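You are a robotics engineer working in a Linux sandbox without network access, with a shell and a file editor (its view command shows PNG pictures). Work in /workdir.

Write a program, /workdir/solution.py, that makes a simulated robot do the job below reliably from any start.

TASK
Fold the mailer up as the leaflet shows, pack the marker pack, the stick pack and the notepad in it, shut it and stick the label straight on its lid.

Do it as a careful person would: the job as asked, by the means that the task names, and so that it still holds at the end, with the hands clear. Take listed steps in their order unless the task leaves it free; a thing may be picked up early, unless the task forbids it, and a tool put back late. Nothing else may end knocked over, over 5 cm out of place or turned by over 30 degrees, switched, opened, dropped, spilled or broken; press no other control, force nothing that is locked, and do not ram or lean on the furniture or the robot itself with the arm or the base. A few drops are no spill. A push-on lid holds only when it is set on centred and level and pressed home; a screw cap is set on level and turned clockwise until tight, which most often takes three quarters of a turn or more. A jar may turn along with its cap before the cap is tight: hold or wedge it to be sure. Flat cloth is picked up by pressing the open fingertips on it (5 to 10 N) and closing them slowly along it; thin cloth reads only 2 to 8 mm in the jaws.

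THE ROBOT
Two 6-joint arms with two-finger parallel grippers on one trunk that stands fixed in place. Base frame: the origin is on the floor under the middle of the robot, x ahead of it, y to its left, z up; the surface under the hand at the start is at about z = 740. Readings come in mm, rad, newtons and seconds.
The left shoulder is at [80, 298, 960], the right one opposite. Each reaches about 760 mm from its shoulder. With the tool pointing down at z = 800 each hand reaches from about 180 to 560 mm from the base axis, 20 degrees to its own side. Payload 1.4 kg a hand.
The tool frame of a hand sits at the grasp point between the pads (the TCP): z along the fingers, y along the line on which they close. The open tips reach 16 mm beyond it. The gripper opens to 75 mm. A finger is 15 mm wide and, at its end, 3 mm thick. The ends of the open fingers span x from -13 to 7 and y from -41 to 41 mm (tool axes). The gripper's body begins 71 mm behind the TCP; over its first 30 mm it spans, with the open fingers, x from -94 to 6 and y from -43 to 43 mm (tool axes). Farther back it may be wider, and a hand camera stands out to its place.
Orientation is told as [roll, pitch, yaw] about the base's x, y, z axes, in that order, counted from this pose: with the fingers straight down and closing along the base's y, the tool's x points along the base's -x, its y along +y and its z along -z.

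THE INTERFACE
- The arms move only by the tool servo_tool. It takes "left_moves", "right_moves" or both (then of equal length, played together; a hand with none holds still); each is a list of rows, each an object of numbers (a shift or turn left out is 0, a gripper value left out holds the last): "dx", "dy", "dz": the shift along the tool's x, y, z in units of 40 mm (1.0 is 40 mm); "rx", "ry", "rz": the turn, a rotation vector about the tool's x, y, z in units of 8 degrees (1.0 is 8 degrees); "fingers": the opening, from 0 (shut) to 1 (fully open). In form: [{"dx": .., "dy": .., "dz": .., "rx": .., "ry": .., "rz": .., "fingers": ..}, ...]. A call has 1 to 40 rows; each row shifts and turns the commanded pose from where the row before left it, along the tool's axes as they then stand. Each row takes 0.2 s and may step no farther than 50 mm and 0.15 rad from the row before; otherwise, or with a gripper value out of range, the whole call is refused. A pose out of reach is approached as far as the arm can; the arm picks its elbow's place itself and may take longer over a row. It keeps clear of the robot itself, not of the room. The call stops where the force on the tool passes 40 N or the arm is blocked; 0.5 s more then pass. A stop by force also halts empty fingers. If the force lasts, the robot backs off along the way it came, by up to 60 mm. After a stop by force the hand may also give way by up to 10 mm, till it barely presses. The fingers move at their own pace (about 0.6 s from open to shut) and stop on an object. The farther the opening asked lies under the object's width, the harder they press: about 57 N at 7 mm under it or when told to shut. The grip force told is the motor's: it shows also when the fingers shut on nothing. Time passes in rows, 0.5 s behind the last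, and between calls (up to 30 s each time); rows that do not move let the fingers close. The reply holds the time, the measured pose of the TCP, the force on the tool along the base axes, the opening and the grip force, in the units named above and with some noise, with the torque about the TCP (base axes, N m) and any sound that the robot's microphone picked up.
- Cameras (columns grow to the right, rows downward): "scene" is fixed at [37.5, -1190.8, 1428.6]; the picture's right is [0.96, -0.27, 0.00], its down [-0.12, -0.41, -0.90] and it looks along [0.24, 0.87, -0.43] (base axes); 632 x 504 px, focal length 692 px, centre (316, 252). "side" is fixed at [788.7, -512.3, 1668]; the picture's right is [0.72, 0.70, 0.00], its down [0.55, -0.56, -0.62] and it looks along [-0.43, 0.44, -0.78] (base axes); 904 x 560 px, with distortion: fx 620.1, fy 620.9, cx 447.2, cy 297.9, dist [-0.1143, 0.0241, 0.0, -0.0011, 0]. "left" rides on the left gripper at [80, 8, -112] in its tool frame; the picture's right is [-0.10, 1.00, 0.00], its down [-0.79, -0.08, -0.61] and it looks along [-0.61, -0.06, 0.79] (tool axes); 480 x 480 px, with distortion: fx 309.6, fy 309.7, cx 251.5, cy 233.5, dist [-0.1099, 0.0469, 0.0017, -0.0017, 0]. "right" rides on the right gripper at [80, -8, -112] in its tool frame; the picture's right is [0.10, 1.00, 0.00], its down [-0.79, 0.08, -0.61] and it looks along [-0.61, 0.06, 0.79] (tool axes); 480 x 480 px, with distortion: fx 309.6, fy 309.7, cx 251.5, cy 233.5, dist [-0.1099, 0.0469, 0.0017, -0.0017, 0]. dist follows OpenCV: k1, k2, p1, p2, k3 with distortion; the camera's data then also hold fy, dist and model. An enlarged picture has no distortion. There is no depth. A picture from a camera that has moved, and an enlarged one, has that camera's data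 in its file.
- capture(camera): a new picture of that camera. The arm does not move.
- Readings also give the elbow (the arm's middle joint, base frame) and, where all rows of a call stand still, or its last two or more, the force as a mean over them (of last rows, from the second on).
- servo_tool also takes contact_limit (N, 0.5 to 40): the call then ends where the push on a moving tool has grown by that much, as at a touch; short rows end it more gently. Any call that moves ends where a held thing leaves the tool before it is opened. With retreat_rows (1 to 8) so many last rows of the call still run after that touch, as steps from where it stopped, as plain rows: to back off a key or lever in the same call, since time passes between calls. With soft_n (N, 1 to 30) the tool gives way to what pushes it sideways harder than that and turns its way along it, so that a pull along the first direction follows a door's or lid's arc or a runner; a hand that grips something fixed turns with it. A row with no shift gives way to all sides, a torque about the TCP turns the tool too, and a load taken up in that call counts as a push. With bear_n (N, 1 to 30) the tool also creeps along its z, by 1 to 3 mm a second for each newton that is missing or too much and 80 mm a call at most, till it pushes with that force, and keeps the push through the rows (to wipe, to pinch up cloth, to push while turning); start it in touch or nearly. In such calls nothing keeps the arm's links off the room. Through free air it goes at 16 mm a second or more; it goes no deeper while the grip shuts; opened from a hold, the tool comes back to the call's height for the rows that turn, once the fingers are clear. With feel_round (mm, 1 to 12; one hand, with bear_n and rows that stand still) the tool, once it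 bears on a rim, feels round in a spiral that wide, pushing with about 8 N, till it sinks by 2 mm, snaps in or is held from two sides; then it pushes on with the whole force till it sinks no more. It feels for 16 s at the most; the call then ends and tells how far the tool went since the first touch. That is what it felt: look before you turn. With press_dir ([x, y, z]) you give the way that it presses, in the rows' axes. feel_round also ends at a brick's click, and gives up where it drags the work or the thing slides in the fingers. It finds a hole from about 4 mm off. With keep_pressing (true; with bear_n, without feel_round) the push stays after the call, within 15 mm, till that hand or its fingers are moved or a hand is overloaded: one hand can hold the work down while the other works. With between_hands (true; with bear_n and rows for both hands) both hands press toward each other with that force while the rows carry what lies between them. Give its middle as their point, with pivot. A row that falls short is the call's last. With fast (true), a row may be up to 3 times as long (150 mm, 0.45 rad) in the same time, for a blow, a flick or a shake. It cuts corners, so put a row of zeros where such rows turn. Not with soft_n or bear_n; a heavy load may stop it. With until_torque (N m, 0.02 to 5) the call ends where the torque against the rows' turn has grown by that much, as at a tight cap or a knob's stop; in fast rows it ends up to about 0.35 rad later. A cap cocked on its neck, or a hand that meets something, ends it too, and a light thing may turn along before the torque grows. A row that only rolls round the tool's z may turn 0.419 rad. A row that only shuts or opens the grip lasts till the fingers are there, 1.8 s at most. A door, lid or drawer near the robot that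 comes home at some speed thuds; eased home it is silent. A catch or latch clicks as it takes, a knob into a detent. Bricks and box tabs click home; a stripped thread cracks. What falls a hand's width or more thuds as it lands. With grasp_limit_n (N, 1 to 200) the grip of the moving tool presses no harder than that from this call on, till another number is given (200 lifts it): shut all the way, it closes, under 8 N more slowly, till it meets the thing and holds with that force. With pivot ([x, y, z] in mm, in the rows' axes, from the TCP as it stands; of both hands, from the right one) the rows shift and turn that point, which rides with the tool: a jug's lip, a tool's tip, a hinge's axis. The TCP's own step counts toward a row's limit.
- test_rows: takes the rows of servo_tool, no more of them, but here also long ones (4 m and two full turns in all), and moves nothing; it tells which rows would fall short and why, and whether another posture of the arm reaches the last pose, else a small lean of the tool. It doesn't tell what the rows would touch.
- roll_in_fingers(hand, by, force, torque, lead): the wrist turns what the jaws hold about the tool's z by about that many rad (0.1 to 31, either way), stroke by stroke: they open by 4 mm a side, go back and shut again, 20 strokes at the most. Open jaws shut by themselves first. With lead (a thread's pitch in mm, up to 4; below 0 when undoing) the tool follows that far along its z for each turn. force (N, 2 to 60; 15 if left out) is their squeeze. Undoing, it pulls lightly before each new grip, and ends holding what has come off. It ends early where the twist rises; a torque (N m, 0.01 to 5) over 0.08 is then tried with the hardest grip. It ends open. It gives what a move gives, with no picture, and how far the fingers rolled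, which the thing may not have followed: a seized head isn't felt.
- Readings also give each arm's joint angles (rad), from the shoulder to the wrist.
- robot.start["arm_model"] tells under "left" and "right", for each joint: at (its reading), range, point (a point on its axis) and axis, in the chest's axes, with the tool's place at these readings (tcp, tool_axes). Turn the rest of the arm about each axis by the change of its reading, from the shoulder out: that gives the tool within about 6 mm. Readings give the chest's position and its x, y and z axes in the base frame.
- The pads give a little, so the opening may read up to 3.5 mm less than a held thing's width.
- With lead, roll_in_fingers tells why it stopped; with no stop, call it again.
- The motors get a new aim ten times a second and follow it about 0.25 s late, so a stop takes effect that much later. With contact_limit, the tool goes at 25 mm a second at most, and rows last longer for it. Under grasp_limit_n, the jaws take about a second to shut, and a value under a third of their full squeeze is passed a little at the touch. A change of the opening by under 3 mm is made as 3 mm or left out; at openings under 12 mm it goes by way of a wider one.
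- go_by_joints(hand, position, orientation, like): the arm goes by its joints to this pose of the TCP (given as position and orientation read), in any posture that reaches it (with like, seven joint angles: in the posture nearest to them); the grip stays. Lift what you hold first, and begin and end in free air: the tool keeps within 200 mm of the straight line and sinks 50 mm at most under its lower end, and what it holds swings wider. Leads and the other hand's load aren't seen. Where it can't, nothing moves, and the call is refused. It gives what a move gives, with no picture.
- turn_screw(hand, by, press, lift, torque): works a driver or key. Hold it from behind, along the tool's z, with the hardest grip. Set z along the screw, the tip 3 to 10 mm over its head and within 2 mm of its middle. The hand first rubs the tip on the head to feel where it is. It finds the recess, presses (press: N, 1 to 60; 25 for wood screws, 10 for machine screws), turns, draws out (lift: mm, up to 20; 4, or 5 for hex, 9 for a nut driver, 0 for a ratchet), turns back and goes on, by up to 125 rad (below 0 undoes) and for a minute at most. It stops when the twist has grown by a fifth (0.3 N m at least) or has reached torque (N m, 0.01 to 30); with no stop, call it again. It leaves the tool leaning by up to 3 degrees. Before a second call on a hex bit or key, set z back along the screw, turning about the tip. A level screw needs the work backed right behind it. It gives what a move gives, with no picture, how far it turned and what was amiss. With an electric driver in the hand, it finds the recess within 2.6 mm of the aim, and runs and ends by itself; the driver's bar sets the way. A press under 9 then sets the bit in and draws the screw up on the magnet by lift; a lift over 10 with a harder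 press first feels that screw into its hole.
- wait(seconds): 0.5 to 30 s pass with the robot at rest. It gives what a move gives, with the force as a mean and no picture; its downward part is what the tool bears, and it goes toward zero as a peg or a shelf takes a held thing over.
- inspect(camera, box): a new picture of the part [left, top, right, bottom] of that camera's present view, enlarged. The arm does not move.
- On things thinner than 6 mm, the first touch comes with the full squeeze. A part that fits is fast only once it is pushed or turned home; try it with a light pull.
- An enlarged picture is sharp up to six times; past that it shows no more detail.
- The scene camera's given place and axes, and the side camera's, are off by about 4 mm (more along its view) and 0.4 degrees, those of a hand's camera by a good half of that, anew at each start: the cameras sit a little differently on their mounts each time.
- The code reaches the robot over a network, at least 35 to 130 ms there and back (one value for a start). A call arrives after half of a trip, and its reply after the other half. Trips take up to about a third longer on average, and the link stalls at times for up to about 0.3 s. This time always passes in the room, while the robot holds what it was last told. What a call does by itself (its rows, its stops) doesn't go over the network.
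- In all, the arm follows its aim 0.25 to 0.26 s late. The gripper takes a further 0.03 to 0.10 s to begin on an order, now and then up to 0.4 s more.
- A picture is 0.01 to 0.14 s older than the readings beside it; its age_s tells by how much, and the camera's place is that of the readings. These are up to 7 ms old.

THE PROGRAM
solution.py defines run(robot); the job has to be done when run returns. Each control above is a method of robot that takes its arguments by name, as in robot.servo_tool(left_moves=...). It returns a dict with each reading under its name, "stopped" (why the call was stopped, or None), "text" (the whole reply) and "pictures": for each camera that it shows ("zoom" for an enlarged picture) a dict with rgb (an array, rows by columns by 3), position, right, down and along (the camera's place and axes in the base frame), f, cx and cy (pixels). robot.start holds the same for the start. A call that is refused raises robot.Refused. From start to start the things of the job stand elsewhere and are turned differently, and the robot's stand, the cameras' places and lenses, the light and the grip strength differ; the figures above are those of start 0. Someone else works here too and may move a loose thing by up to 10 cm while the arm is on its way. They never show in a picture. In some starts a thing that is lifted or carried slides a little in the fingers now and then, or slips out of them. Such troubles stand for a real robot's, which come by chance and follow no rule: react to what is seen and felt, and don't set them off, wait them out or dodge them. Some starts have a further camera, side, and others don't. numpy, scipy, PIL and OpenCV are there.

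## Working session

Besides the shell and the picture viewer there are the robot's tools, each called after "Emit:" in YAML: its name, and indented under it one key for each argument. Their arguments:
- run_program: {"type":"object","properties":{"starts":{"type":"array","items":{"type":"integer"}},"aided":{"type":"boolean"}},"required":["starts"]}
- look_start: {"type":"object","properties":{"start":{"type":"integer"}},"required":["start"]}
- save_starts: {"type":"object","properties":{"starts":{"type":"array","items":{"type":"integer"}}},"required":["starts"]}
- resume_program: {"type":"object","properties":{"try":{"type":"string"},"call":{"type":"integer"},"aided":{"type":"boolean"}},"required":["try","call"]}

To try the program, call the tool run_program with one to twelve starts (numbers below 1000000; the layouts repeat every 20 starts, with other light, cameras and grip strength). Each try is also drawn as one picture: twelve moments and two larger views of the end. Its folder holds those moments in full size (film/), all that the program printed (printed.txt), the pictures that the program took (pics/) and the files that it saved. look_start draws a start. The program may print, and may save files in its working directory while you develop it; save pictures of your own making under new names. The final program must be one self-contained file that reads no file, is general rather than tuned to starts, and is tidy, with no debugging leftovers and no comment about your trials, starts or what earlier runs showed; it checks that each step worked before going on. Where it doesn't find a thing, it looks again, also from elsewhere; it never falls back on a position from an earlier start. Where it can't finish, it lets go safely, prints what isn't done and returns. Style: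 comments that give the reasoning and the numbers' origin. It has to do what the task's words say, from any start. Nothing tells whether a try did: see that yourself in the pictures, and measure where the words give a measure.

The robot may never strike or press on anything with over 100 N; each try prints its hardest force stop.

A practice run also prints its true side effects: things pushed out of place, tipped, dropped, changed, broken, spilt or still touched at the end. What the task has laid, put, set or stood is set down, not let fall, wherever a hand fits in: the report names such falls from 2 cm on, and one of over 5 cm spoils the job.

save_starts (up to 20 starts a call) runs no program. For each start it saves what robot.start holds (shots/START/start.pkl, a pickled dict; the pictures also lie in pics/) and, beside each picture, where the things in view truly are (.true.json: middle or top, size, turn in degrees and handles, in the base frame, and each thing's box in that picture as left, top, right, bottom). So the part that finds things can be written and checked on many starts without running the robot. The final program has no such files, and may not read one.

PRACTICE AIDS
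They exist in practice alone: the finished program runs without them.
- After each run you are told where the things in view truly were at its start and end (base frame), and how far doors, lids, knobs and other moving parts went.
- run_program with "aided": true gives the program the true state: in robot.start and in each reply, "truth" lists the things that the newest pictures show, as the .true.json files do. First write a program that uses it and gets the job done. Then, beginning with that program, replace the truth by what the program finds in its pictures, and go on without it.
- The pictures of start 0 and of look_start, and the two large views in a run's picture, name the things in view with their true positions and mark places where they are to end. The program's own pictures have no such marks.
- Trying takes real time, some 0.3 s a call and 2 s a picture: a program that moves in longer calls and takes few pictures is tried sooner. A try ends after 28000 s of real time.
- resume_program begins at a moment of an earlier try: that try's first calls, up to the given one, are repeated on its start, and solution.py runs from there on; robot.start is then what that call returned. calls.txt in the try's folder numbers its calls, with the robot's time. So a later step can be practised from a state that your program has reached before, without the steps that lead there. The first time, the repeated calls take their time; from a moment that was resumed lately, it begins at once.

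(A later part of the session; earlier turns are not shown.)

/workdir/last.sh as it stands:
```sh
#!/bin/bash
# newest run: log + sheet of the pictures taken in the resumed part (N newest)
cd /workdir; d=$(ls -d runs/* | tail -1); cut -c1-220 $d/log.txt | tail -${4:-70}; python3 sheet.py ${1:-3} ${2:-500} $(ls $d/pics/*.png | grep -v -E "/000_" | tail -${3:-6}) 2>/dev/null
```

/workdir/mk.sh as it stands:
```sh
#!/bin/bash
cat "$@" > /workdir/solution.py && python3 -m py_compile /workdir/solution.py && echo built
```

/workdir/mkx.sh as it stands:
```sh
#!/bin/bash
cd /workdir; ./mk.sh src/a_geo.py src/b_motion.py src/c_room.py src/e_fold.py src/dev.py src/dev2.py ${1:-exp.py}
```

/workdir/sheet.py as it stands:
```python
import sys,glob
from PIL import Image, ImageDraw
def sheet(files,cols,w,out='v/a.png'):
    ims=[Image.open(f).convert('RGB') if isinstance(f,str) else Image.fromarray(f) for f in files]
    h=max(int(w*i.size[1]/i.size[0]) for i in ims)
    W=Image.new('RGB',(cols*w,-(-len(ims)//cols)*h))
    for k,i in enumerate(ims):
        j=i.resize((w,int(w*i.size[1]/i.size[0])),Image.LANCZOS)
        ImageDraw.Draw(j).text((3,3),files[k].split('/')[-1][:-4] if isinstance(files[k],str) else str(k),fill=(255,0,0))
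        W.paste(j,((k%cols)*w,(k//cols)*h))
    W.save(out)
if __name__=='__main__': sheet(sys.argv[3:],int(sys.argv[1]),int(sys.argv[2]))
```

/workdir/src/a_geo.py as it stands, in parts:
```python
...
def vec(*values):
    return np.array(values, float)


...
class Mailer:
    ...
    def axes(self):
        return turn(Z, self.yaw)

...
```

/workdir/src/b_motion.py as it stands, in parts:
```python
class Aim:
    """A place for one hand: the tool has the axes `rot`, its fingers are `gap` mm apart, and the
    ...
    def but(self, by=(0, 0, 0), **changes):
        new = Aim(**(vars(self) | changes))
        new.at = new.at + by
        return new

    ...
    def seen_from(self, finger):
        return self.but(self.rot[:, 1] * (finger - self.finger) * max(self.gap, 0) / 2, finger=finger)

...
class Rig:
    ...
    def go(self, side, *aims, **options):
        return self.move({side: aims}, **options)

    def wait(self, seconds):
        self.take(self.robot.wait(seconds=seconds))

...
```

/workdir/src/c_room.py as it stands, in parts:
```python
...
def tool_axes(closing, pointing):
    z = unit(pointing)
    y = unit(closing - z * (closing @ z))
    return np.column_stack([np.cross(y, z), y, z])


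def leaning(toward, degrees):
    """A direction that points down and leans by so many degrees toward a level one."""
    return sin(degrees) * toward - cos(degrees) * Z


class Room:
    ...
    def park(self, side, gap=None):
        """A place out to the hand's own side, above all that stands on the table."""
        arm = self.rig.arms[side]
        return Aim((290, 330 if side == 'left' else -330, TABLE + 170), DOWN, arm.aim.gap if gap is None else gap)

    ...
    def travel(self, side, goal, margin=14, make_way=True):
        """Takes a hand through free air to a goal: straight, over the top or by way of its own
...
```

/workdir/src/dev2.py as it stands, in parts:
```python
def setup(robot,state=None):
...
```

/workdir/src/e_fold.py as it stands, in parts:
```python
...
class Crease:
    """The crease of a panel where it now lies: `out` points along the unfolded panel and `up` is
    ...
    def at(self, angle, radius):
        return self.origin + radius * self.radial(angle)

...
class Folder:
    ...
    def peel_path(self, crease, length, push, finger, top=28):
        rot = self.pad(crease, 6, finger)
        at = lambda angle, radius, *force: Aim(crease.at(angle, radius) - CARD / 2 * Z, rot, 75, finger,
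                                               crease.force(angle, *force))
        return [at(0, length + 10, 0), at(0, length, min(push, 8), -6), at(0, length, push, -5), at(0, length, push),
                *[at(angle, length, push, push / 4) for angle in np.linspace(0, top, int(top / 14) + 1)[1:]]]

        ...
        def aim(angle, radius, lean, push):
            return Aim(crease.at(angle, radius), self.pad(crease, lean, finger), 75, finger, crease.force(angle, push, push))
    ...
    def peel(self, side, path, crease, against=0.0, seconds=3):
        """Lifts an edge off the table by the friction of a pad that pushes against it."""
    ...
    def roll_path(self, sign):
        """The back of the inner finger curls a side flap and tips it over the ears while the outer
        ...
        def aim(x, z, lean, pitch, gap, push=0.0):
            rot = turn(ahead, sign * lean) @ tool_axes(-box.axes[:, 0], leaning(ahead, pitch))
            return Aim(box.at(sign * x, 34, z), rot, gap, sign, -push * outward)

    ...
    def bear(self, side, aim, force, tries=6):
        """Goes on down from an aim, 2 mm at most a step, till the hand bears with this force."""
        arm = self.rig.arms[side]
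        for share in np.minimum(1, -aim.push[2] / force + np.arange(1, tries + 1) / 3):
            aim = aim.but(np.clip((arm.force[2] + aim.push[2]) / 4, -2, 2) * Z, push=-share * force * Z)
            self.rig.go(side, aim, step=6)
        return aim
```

View /workdir/v/a.png

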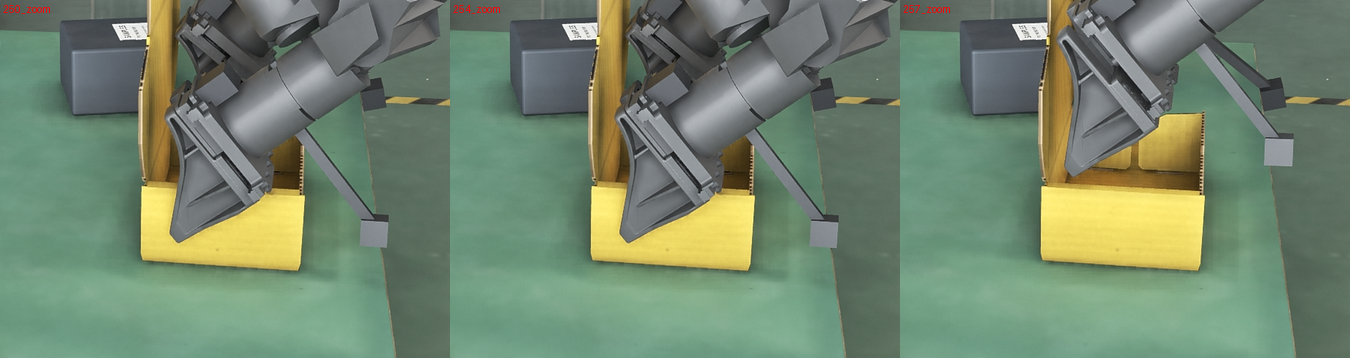

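```bash
cd /workdir
cat > exp.py <<'E'
def run(robot):
    rig,room,F,look,save=setup(robot,'042_start19/state_g'); T=rig.robot.box; L,R='left','right'
    box=look(); h=rig.arms[R].aim.but(gap=24,push=0*Z); rig.go(R,h); rig.go(R,h.but(-70*h.rot[:,2])); F.holding.clear()
    look(True,half=200,cam='scene'); box=look(True); room.travel(R,room.park(R))
    rot=tool_axes(-box.axes[:,0],leaning(box.axes[:,1],35)); a=Aim(box.at(-100,5,35),rot,30)
    rig.go(L,a.but(45*Z),a,step=15); rig.go(L,a.but(gap=-10),grasp_limit_n=40); F.holding[L]=F.bear(L,a.but(gap=-10),24,4)
    box=look(); c=Crease(box,'top+',0); p=F.peel_path(c,70,9,-1,50); F.peel(R,p,c,5,6); box=look(True); save('p')
    p=F.roll_path(1)
    room.travel(R,p[0].but(30*Z)); rig.go(R,*p[:4],step=15,grasp_limit_n=200); rig.go(R,*p[4:7],step=15)
    rig.go(R,*p[7:10],step=10,degrees=5); rig.go(R,*p[10:],step=8); a=p[-1].seen_from(0).but(gap=-10,back=87); rig.go(R,a,grasp_limit_n=30); rig.wait(2); save('r')
    rig.go(R,a,grasp_limit_n=5); a=F.bear(R,a,30,7); look(True)
    rig.go(R,a.but(gap=30))
    end=p[-1]; rig.go(R,end.but(gap=40)); rig.go(R,end.but(70*Z,gap=40))
    h=F.holding.pop(L).but(gap=30,push=0*Z); rig.go(L,h); rig.go(L,h.but(60*Z)); room.travel(L,room.park(L)); room.travel(R,room.park(R)); look(True); look(True,half=200,cam='scene'); save('g')
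E
./mkx.sh && python3 -c "import solution"
```

```text
built
```

Emit:
resume_program:
  try: "042_start19"
  call: 214
  aided: true

```text
start 19: the program ran to its end; ended at 448 s after 45 calls; force stops 1, the hardest at 40 N; side effects: none; picture: runs/043_start19/film.png
truly, at the start (base frame, mm): mailer middle [441.0, 41.0, 741.0], turned -94.0 degrees; marker pack middle [404.0, 420.0, 750.0], turned 45.0 degrees; mailer inside top [445.0, 41.0, 743.0], turned -94.0 degrees; stick pack middle [544.0, 448.0, 750.0], turned 0.0 degrees; notepad middle [583.0, 337.0, 749.0], turned 23.0 degrees; label middle [503.0, -336.0, 815.0], turned -74.0 degrees; mailer right front ear middle [337.0, -81.0, 741.0], turned to -0.0 degrees (shut 90.0, open 0.0); mailer front wall middle [345.0, 48.0, 741.0], turned to 0.0 degrees (shut 90.0, open 0.0); mailer right outer wall middle [432.0, -95.0, 741.0], turned to 0.0 degrees (shut 90.0, open 0.0); mailer right wall top middle [429.0, -131.0, 741.0], turned to 0.0 degrees (shut 90.0, open 0.0); mailer right inner wall middle [427.0, -166.0, 741.0], turned to 0.0 degrees (shut 90.0, open 0.0); mailer left front ear middle [355.0, 176.0, 741.0], turned to -0.0 degrees (shut 90.0, open 0.0); mailer right back ear middle [527.0, -94.0, 741.0], turned to 0.0 degrees (shut 90.0, open 0.0); mailer back wall middle [538.0, 34.0, 741.0], turned to -0.0 degrees (shut 90.0, open 0.0); mailer left outer wall middle [451.0, 177.0, 741.0], turned to 0.0 degrees (shut 90.0, open 0.0); mailer left wall top middle [453.0, 212.0, 741.0], turned to 0.0 degrees (shut 90.0, open 0.0)
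truly, at the end (base frame, mm): mailer middle [421.0, -21.0, 741.0], turned -91.0 degrees; marker pack middle [404.0, 420.0, 750.0], turned 45.0 degrees; mailer inside top [425.0, -21.0, 743.0], turned -91.0 degrees; stick pack middle [544.0, 448.0, 750.0], turned 0.0 degrees; notepad middle [583.0, 337.0, 749.0], turned 23.0 degrees; label middle [470.0, -322.0, 781.0], turned -74.0 degrees; mailer right inner wall middle [418.0, -183.0, 779.0], turned to 37.0 degrees (shut 90.0, open 0.0); mailer right wall top middle [418.0, -190.0, 745.0], turned to 68.4 degrees (shut 90.0, open 0.0); mailer right lid wing middle [483.0, -138.0, 870.0], turned to 1.3 degrees (shut 90.0, open 0.0); mailer right front ear middle [385.0, -119.0, 772.0], turned to 91.8 degrees (shut 90.0, open 0.0); mailer right outer wall middle [418.0, -157.0, 742.0], turned to 0.6 degrees (shut 90.0, open 0.0); mailer left wall top middle [423.0, 79.0, 807.0], turned to 79.2 degrees (shut 90.0, open 0.0); mailer left front ear middle [388.0, 80.0, 772.0], turned to 89.6 degrees (shut 90.0, open 0.0); label feeder middle [543.0, -324.0, 777.0], turned -74.0 degrees; mailer left lid wing middle [487.0, 94.0, 870.0], turned to 1.0 degrees (shut 90.0, open 0.0); mailer left outer wall middle [423.0, 83.0, 774.0], turned to 89.7 degrees (shut 90.0, open 0.0)
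truly, parts that move: mailer right front ear turns from 90 (shut) to 0 (open) degrees: -0 at the start, -0 to 92.2 on the way, 91.8 at the end; mailer front wall turns from 90 (shut) to 0 (open) degrees: 0 at the start, 0 to 91.3 on the way, 91.2 at the end; mailer right outer wall turns from 90 (shut) to 0 (open) degrees: 0 at the start, -0.1 to 0.6 on the way, 0.6 at the end; mailer right wall top turns from 90 (shut) to 0 (open) degrees: 0 at the start, 0 to 117.3 on the way, 68.4 at the end; mailer right inner wall turns from 90 (shut) to 0 (open) degrees: 0 at the start, 0 to 73.9 on the way, 37 at the end; mailer left front ear turns from 90 (shut) to 0 (open) degrees: -0 at the start, -0 to 90 on the way, 89.6 at the end; mailer right back ear turns from 90 (shut) to 0 (open) degrees: 0 at the start, 0 to 92.3 on the way, 88.7 at the end; mailer back wall turns from 90 (shut) to 0 (open) degrees: -0 at the start, -0 to 91.2 on the way, 89.8 at the end
```

```bash
cd /workdir && ./last.sh 3 450 6
```

```text
#215  r(105,31,29) e(6,-11,-3) F(-1,0,-2) o24    > at=(404,-18,-91,0) front=91 back=91 frontE+=86 backE+=85 wing+=1 frontE-=90 backE-=90 outer-=90 top-=82 inner-=97 wing-=1
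#216  r(96,-2,89) e(-3,1,3) F(-2,1,-1) o24    > lid=-1
#217 snap > 
#218 snap > 
#219  r(317,-111,173) e(3,-3,3) F(0,-3,-1) o24    > back=90
#220  l(-103,2,36) e(-4,-3,1) F(0,-1,3) o31    > at=(404,-17,-91,0) inner-=98
#221  l(-95,4,37) e(-2,-1,2) F(1,2,4) o9    > at=(404,-11,-91,0) inner-=99
#222  l(-94,2,35) e(-1,-3,-1) F(1,0,11) o9    > 
#223  l(-96,1,34) e(-3,-4,-3) F(0,-1,14) o9    > 
#224  l(-97,-1,31) e(-4,-6,-5) F(-1,-4,23) o9    > 
#225  l(-97,-2,31) e(-4,-7,-5) F(-1,-3,22) o9    > 
#226  r(255,-8,22) e(6,-8,2) F(1,-3,1) o75    > 
#228 touch right 10.0
#229  r(220,-5,9) e(-19,-5,-1) F(1,-1,0) o75    > 
#230  r(218,-4,10) e(-21,-4,0) F(3,-2,1) o75 l(-93,-1,32) e(0,-6,-4) F(-4,-2,25) o9    > at=(404,-11,-91,1) inner-=98
#231  r(202,-25,57) e(-8,-7,-7) F(8,1,-9) o74 l(-96,-4,31) e(0,-7,-5) F(-12,0,26) o11    > at=(411,-14,-88,8) top-=84 inner-=96
#233  r(257,-35,51) e(2,-10,3) F(-1,3,0) o75 l(-97,-2,30) e(1,-7,-6) F(1,-1,19) o9    > at=(411,-16,-87,2)
#234 snap > 
=== saved p at call 234: [411,-16,-87 t2] front=91 back=90 lid=-1 frontE+=86 backE+=85 frontE-=90 backE-=90 outer-=90 top-=84 inner-=96 wing-=1
#235  r(256,29,46) e(2,-9,2) F(1,0,1) o8    > at=(411,-16,-88,1)
#236  r(227,27,25) e(68,-11,-39) F(-1,-11,11) o20   stopped in row 7 (right hand): the force on the tool passed its limit at 40 N (the readings are from after the > at=(410,-16,-88,1)
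#237  r(132,31,55) e(35,6,-27) F(22,-7,12) o54    > at=(417,13,-86,1) top+=28 inner+=39
#238  r(84,33,39) e(-1,5,1) F(3,-2,2) o36    > at=(415,-1,-86,0) top+=103 inner+=46 top-=81 inner-=99
#239  r(100,34,30) e(-4,4,1) F(-2,-2,6) o12    > at=(415,-6,-87,0) frontE+=88 backE+=88 top+=114
#240  r(101,34,30) e(-7,5,1) F(-3,-3,6) o2    > at=(415,-8,-87,0) frontE+=90 backE+=90 top+=116 inner+=47 inner-=100
=== saved r at call 241: [415,-8,-87] front=91 back=90 lid=-1 frontE+=90 backE+=90 top+=116 inner+=46 frontE-=90 backE-=90 outer-=90 top-=81 inner-=100 wing-=1
#242  r(101,34,30) e(-7,5,1) F(-2,-1,5) o3    > top+=117 inner+=46
#243  r(102,33,29) e(-6,3,-1) F(-3,2,7) o3    > 
#244  r(102,31,26) e(-6,1,-3) F(0,-1,15) o3    > 
#245  r(103,27,20) e(-5,-2,-8) F(-3,2,16) o3    > frontE+=91 backE+=91 top+=115 inner+=52
#246  r(102,27,19) e(-5,-2,-8) F(-4,1,18) o3    > at=(415,-9,-87,0) top+=112 inner+=56
#247  r(102,27,17) e(-5,-2,-7) F(-5,0,18) o3    > top+=109 inner+=60
#248  r(102,27,15) e(-5,-2,-7) F(-4,1,17) o3    > frontE+=92 top+=107 inner+=64
#249  r(102,27,12) e(-4,-2,-8) F(-4,0,16) o3    > top+=103 inner+=71
#250 snap > 
#251  r(99,24,8) e(-6,-7,-12) F(-6,2,15) o29    > at=(414,-11,-87,0) backE+=92 top+=104 inner+=74 top-=80
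#252  r(98,28,21) e(1,-3,-8) F(-1,2,-2) o40    > at=(413,-13,-87,0) backE+=90 inner+=55
#253  r(94,39,97) e(-3,7,-2) F(0,0,-2) o40    > backE+=89 inner+=37
#254  l(-86,22,59) e(14,30,23) F(0,0,-2) o30    > at=(419,-18,-90,0) top-=79
#255  l(-88,19,126) e(15,31,31) F(0,1,-2) o30    > at=(421,-21,-91,0)
#256  l(-335,-129,155) e(14,8,-15) F(0,1,-1) o30    > lid=0 outer+=1 top+=68
#257  r(314,-120,168) e(3,5,-2) F(-1,-4,-1) o40    > 
#258 snap > 
#259 snap > 
=== saved g at call 259: [421,-21,-91] front=91 back=90 frontE+=92 backE+=89 top+=68 inner+=37 wing+=1 frontE-=90 backE-=90 outer-=90 top-=79 inner-=100
```

View /workdir/v/a.png

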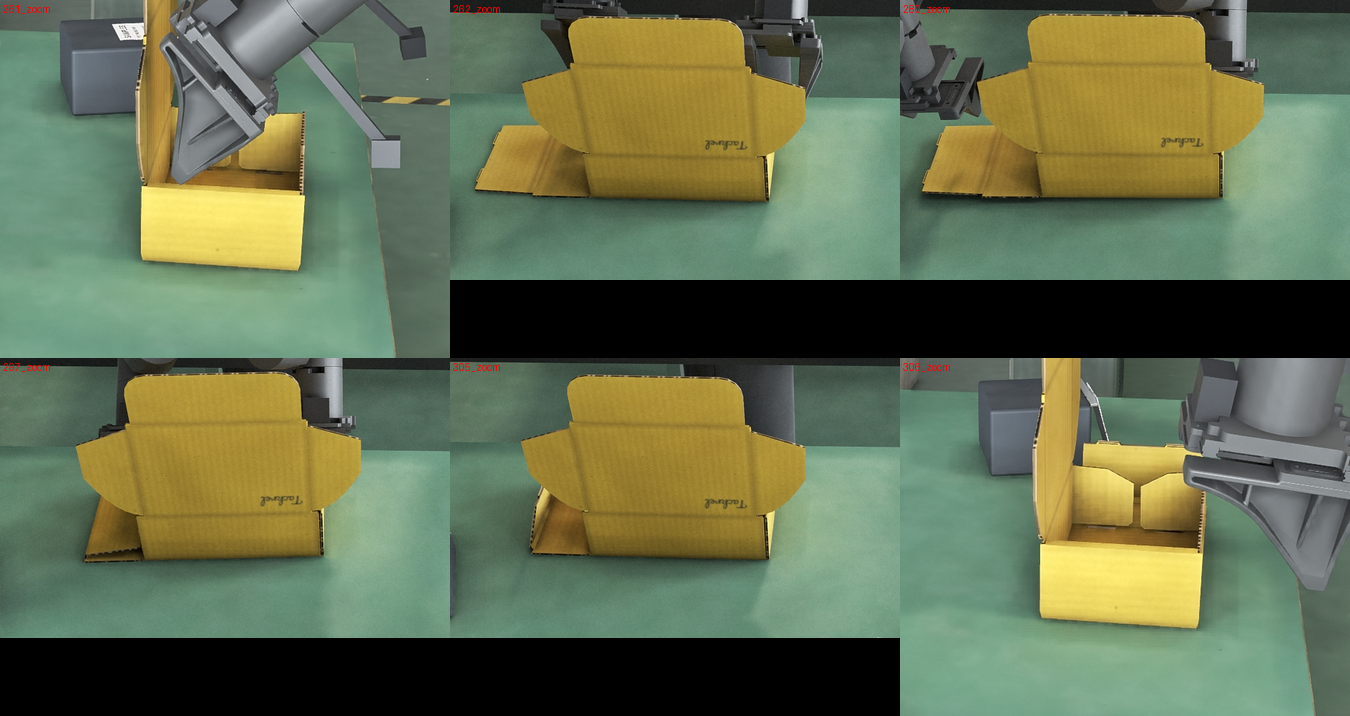

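```bash
cd /workdir
cat > exp.py <<'E'
def run(robot):
    rig,room,F,look,save=setup(robot,'042_start19/state_g'); T=rig.robot.box; L,R='left','right'
    box=look(); h=rig.arms[R].aim.but(gap=24,push=0*Z); rig.go(R,h); rig.go(R,h.but(-70*h.rot[:,2])); F.holding.clear()
    room.travel(R,room.park(R))
    rot=tool_axes(-box.axes[:,0],leaning(box.axes[:,1],35)); a=Aim(box.at(-100,30,35),rot,30)
    rig.go(L,a.but(45*Z),a,step=15); rig.go(L,a.but(gap=-10),grasp_limit_n=40); a=a.but(vec(-15,85,0),gap=-10); rig.go(L,a,step=15); F.holding[L]=F.bear(L,a,24,4)
    box=look(True); c=Crease(box,'top+',0); p=F.peel_path(c,70,9,-1,50); F.peel(R,p,c,5,6); box=look(True); save('p')
    p=F.roll_path(1)
    room.travel(R,p[0].but(30*Z)); rig.go(R,*p[:4],step=15,grasp_limit_n=200); rig.go(R,*p[4:7],step=15)
    rig.go(R,*p[7:10],step=10,degrees=5); rig.go(R,*p[10:],step=8); a=p[-1].seen_from(0).but(gap=-10,back=87); rig.go(R,a,grasp_limit_n=30); rig.wait(2); save('r')
    rig.go(R,a,grasp_limit_n=5); a=F.bear(R,a,30,7); look(True)
    rig.go(R,a.but(gap=30))
    end=p[-1]; rig.go(R,end.but(gap=40)); rig.go(R,end.but(70*Z,gap=40))
    h=F.holding.pop(L).but(push=0*Z); rig.go(L,h); h=h.but(gap=30); rig.go(L,h); rig.go(L,h.but(60*Z)); room.travel(L,room.park(L)); room.travel(R,room.park(R)); look(True); look(True,half=200,cam='scene'); save('g')
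E
./mkx.sh && python3 -c "import solution"
```

```text
built
```

Emit:
resume_program:
  try: "042_start19"
  call: 214
  aided: true

```text
start 19: the program ran to its end; ended at 454 s after 52 calls; force stops 0; side effects: none; picture: runs/044_start19/film.png
truly, at the start (base frame, mm): mailer middle [441.0, 41.0, 741.0], turned -94.0 degrees; marker pack middle [404.0, 420.0, 750.0], turned 45.0 degrees; mailer inside top [445.0, 41.0, 743.0], turned -94.0 degrees; stick pack middle [544.0, 448.0, 750.0], turned 0.0 degrees; notepad middle [583.0, 337.0, 749.0], turned 23.0 degrees; label middle [503.0, -336.0, 815.0], turned -74.0 degrees; mailer right front ear middle [337.0, -81.0, 741.0], turned to -0.0 degrees (shut 90.0, open 0.0); mailer front wall middle [345.0, 48.0, 741.0], turned to 0.0 degrees (shut 90.0, open 0.0); mailer right outer wall middle [432.0, -95.0, 741.0], turned to 0.0 degrees (shut 90.0, open 0.0); mailer right wall top middle [429.0, -131.0, 741.0], turned to 0.0 degrees (shut 90.0, open 0.0); mailer right inner wall middle [427.0, -166.0, 741.0], turned to 0.0 degrees (shut 90.0, open 0.0); mailer left front ear middle [355.0, 176.0, 741.0], turned to -0.0 degrees (shut 90.0, open 0.0); mailer right back ear middle [527.0, -94.0, 741.0], turned to 0.0 degrees (shut 90.0, open 0.0); mailer back wall middle [538.0, 34.0, 741.0], turned to -0.0 degrees (shut 90.0, open 0.0); mailer left outer wall middle [451.0, 177.0, 741.0], turned to 0.0 degrees (shut 90.0, open 0.0); mailer left wall top middle [453.0, 212.0, 741.0], turned to 0.0 degrees (shut 90.0, open 0.0)
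truly, at the end (base frame, mm): mailer middle [438.0, 81.0, 741.0], turned -87.0 degrees; marker pack middle [404.0, 420.0, 750.0], turned 45.0 degrees; mailer inside top [442.0, 81.0, 743.0], turned -87.0 degrees; stick pack middle [544.0, 448.0, 750.0], turned 0.0 degrees; notepad middle [583.0, 337.0, 749.0], turned 23.0 degrees; label middle [503.0, -336.0, 815.0], turned -74.0 degrees; mailer left wall top middle [433.0, 181.0, 807.0], turned to 78.7 degrees (shut 90.0, open 0.0); mailer left lid wing middle [499.0, 200.0, 870.0], turned to 0.6 degrees (shut 90.0, open 0.0); mailer left outer wall middle [433.0, 184.0, 774.0], turned to 89.7 degrees (shut 90.0, open 0.0); mailer left inner wall middle [434.0, 177.0, 776.0], turned to 100.6 degrees (shut 90.0, open 0.0); label feeder middle [542.0, -325.0, 777.0], turned -74.0 degrees; mailer front wall middle [375.0, 78.0, 774.0], turned to 91.1 degrees (shut 90.0, open 0.0); mailer right inner wall middle [447.0, -109.0, 772.0], turned to 58.9 degrees (shut 90.0, open 0.0); mailer tuck flap middle [506.0, 84.0, 960.0], turned to -0.5 degrees (shut 90.0, open 0.0); mailer lid middle [504.0, 84.0, 869.0], turned to 0.0 degrees (shut 90.0, open 0.0); mailer right wall top middle [446.0, -91.0, 744.0], turned to 1.0 degrees (shut 90.0, open 0.0)
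truly, parts that move: mailer right front ear turns from 90 (shut) to 0 (open) degrees: -0 at the start, -0 to 141.3 on the way, 94.6 at the end; mailer front wall turns from 90 (shut) to 0 (open) degrees: 0 at the start, 0 to 91.1 on the way, 91.1 at the end; mailer right outer wall turns from 90 (shut) to 0 (open) degrees: 0 at the start, -6.6 to 9 on the way, 1.9 at the end; mailer right wall top turns from 90 (shut) to 0 (open) degrees: 0 at the start, 0 to 13.3 on the way, 1 at the end; mailer right inner wall turns from 90 (shut) to 0 (open) degrees: 0 at the start, 0 to 118 on the way, 58.9 at the end; mailer left front ear turns from 90 (shut) to 0 (open) degrees: -0 at the start, -0 to -0 on the way, -0 at the end; mailer right back ear turns from 90 (shut) to 0 (open) degrees: 0 at the start, 0 to 90.2 on the way, 78.6 at the end; mailer back wall turns from 90 (shut) to 0 (open) degrees: -0 at the start, -0 to 91.2 on the way, 88.9 at the end
```

```bash
cd /workdir && ./last.sh 3 400 5
```

```text
#215  r(105,31,30) e(6,-11,-2) F(-1,0,-2) o24    > at=(404,-18,-91,0) front=91 back=90 frontE+=88 backE+=87 wing+=1 frontE-=90 backE-=90 outer-=90 top-=82 inner-=97 wing-=1
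#216  r(96,-2,89) e(-3,1,3) F(-2,1,-1) o24    > lid=-1
#217  r(316,-115,173) e(2,-6,3) F(0,-4,-1) o24    > 
#218  l(-102,24,36) e(-3,-3,1) F(0,-1,3) o31    > at=(405,-17,-92,0) back=89 lid=-2
#219  l(-95,25,38) e(-1,-1,3) F(0,1,3) o9    > at=(407,-12,-92,0) lid=-1 inner-=99
#220  l(-100,26,37) e(5,2,2) F(3,1,4) o9    > at=(399,61,-89,3)
#221  l(-100,24,36) e(5,1,0) F(3,0,6) o9    > at=(397,62,-90,2)
#222  l(-100,23,34) e(4,-2,-2) F(1,-3,13) o9    > at=(396,62,-90,2)
#223  l(-100,19,31) e(3,-6,-4) F(2,1,23) o9    > at=(396,63,-90,2)
#224  l(-100,19,31) e(3,-6,-4) F(2,1,23) o9    > 
#225 snap > 
#226  r(255,-7,23) e(6,-7,3) F(1,-2,0) o75    > 
#234 touch right -0.8
#235  r(232,-7,0) e(-7,-7,0) F(7,-3,3) o75    > outer+=-4 top+=1 inner+=1
#236  r(232,-7,0) e(-7,-7,1) F(6,-2,2) o75 l(-97,21,32) e(7,-4,-2) F(-2,-3,22) o9    > 
#237  r(225,-8,49) e(10,-8,-4) F(12,0,-2) o75 l(-98,19,30) e(5,-6,-4) F(-7,-1,24) o9    > at=(396,64,-90,5) outer+=2 top+=8 inner+=8 inner-=98
#239  r(266,-2,33) e(3,-7,2) F(0,2,0) o75 l(-99,17,30) e(3,-6,-5) F(0,-2,21) o9    > at=(396,65,-91,3) outer+=-1 top+=0 inner+=1
#240 snap > 
=== saved p at call 240: [396,65,-91 t3] front=91 back=89 lid=-1 frontE+=88 backE+=87 frontE-=90 backE-=90 outer-=90 top-=82 inner-=98
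#241  r(258,28,46) e(3,-6,2) F(0,1,0) o7    > at=(396,65,-91,2)
#242  r(196,11,65) e(7,-1,1) F(1,1,2) o42    > at=(402,92,-86,0) outer+=9 top+=13 inner+=48
#243  r(95,20,93) e(-2,-1,11) F(1,0,-3) o55    > at=(402,91,-86,0) outer+=7 top+=12 inner+=118 wing+=0
#244  r(97,19,42) e(-1,-1,4) F(3,-2,2) o36    > backE+=86 outer+=4 top+=1 inner+=60
#245  r(124,14,32) e(2,-3,3) F(-1,-1,3) o12    > frontE+=87 backE+=59
#246  r(130,14,32) e(2,-4,3) F(-1,-2,5) o5    > backE+=57
=== saved r at call 247: [402,91,-86] front=91 back=89 lid=-1 frontE+=87 backE+=58 outer+=4 inner+=60 frontE-=90 backE-=90 outer-=90 top-=82 inner-=98
#248  r(130,13,32) e(2,-4,3) F(2,-2,4) o5    > 
#249  r(131,13,31) e(3,-4,1) F(0,-1,8) o5    > backE+=56
#250  r(143,-2,15) e(15,-20,-14) F(1,-2,5) o0   stopped in row 3 (right hand): the held thing left the tool; the commanded pose is now the measured one > frontE+=91 backE+=74
#251  r(145,-5,8) e(17,-22,-20) F(6,-6,30) o0    > 
#252  r(145,-5,8) e(17,-22,-20) F(6,-7,29) o0    > 
#253  r(145,-4,8) e(17,-22,-19) F(5,-7,30) o0    > 
#254  r(145,-4,8) e(17,-22,-19) F(6,-7,29) o0    > 
#255  r(145,-4,8) e(17,-22,-19) F(6,-6,29) o0    > 
#256 snap > 
#257  r(143,-3,5) e(15,-23,-22) F(5,-5,24) o30    > at=(402,91,-87,0) frontE+=141 outer+=2 inner+=59
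#258  r(124,16,23) e(3,-5,-6) F(-2,2,-2) o40    > at=(401,90,-87,0) frontE+=109 backE+=76
#259  r(117,25,100) e(-4,4,1) F(0,1,-1) o40    > frontE+=95 backE+=79
#260  l(-96,21,59) e(-9,33,25) F(0,1,-4) o9    > at=(437,80,-87,8) top-=80 inner-=100
#261  l(-93,26,64) e(-7,39,30) F(1,3,-1) o30    > at=(438,81,-87,0) top-=79 inner-=101
#262  l(-87,22,127) e(-1,34,33) F(0,1,-3) o30    > lid=0
#263  l(-253,-125,175) e(4,10,5) F(0,1,-2) o30    > 
#264  r(403,-169,167) e(1,1,-3) F(0,-2,-1) o40    > 
#265 snap > 
#266 snap > 
=== saved g at call 266: [438,81,-87] front=91 back=89 frontE+=95 backE+=79 outer+=2 inner+=59 frontE-=90 backE-=90 outer-=90 top-=79 inner-=101
```

View /workdir/v/a.png

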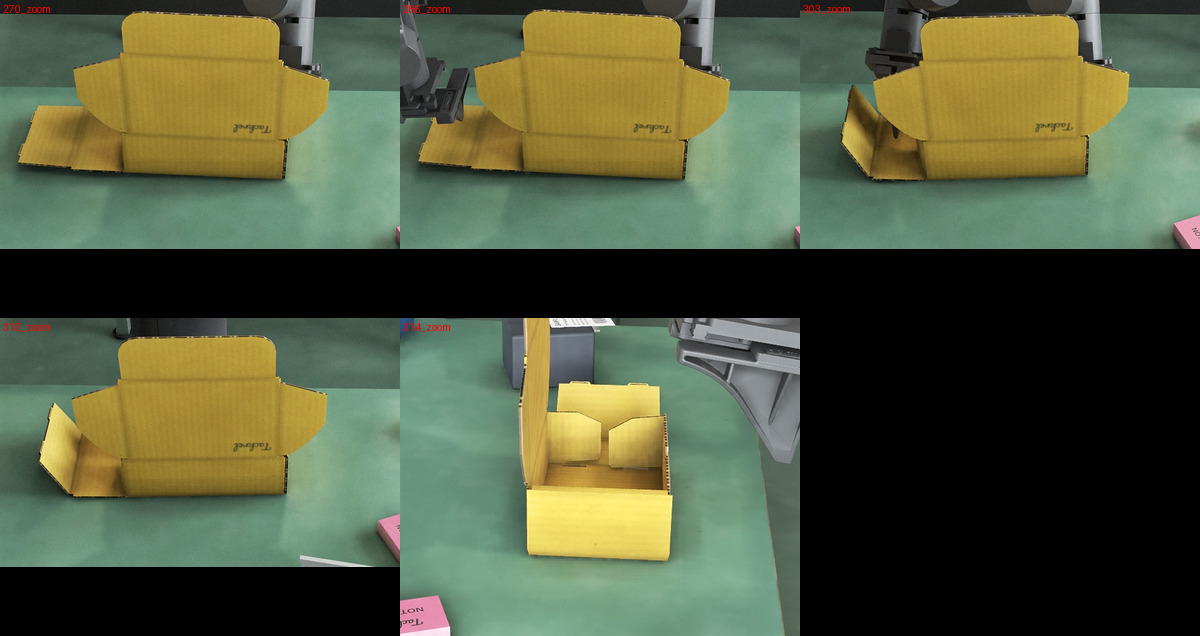

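```bash
cd /workdir && ls && wc -l src/*.py
```

```text
__pycache__
c1.py
c2.py
cal.pkl
calib0.py
dump.py
exp.py
k1.py
last.sh
lay.py
log.txt
mk.sh
mkx.sh
off.py
pics
rect.py
runs
sheet.py
shots
solution.py
src
start0
t1.py
v
  225 src/a_geo.py
  188 src/b_motion.py
   80 src/c_room.py
   89 src/dev.py
    8 src/dev2.py
  195 src/e_fold.py
   60 src/x_arm.py
   20 src/x_base.py
   24 src/x_kin.py
  889 total
```

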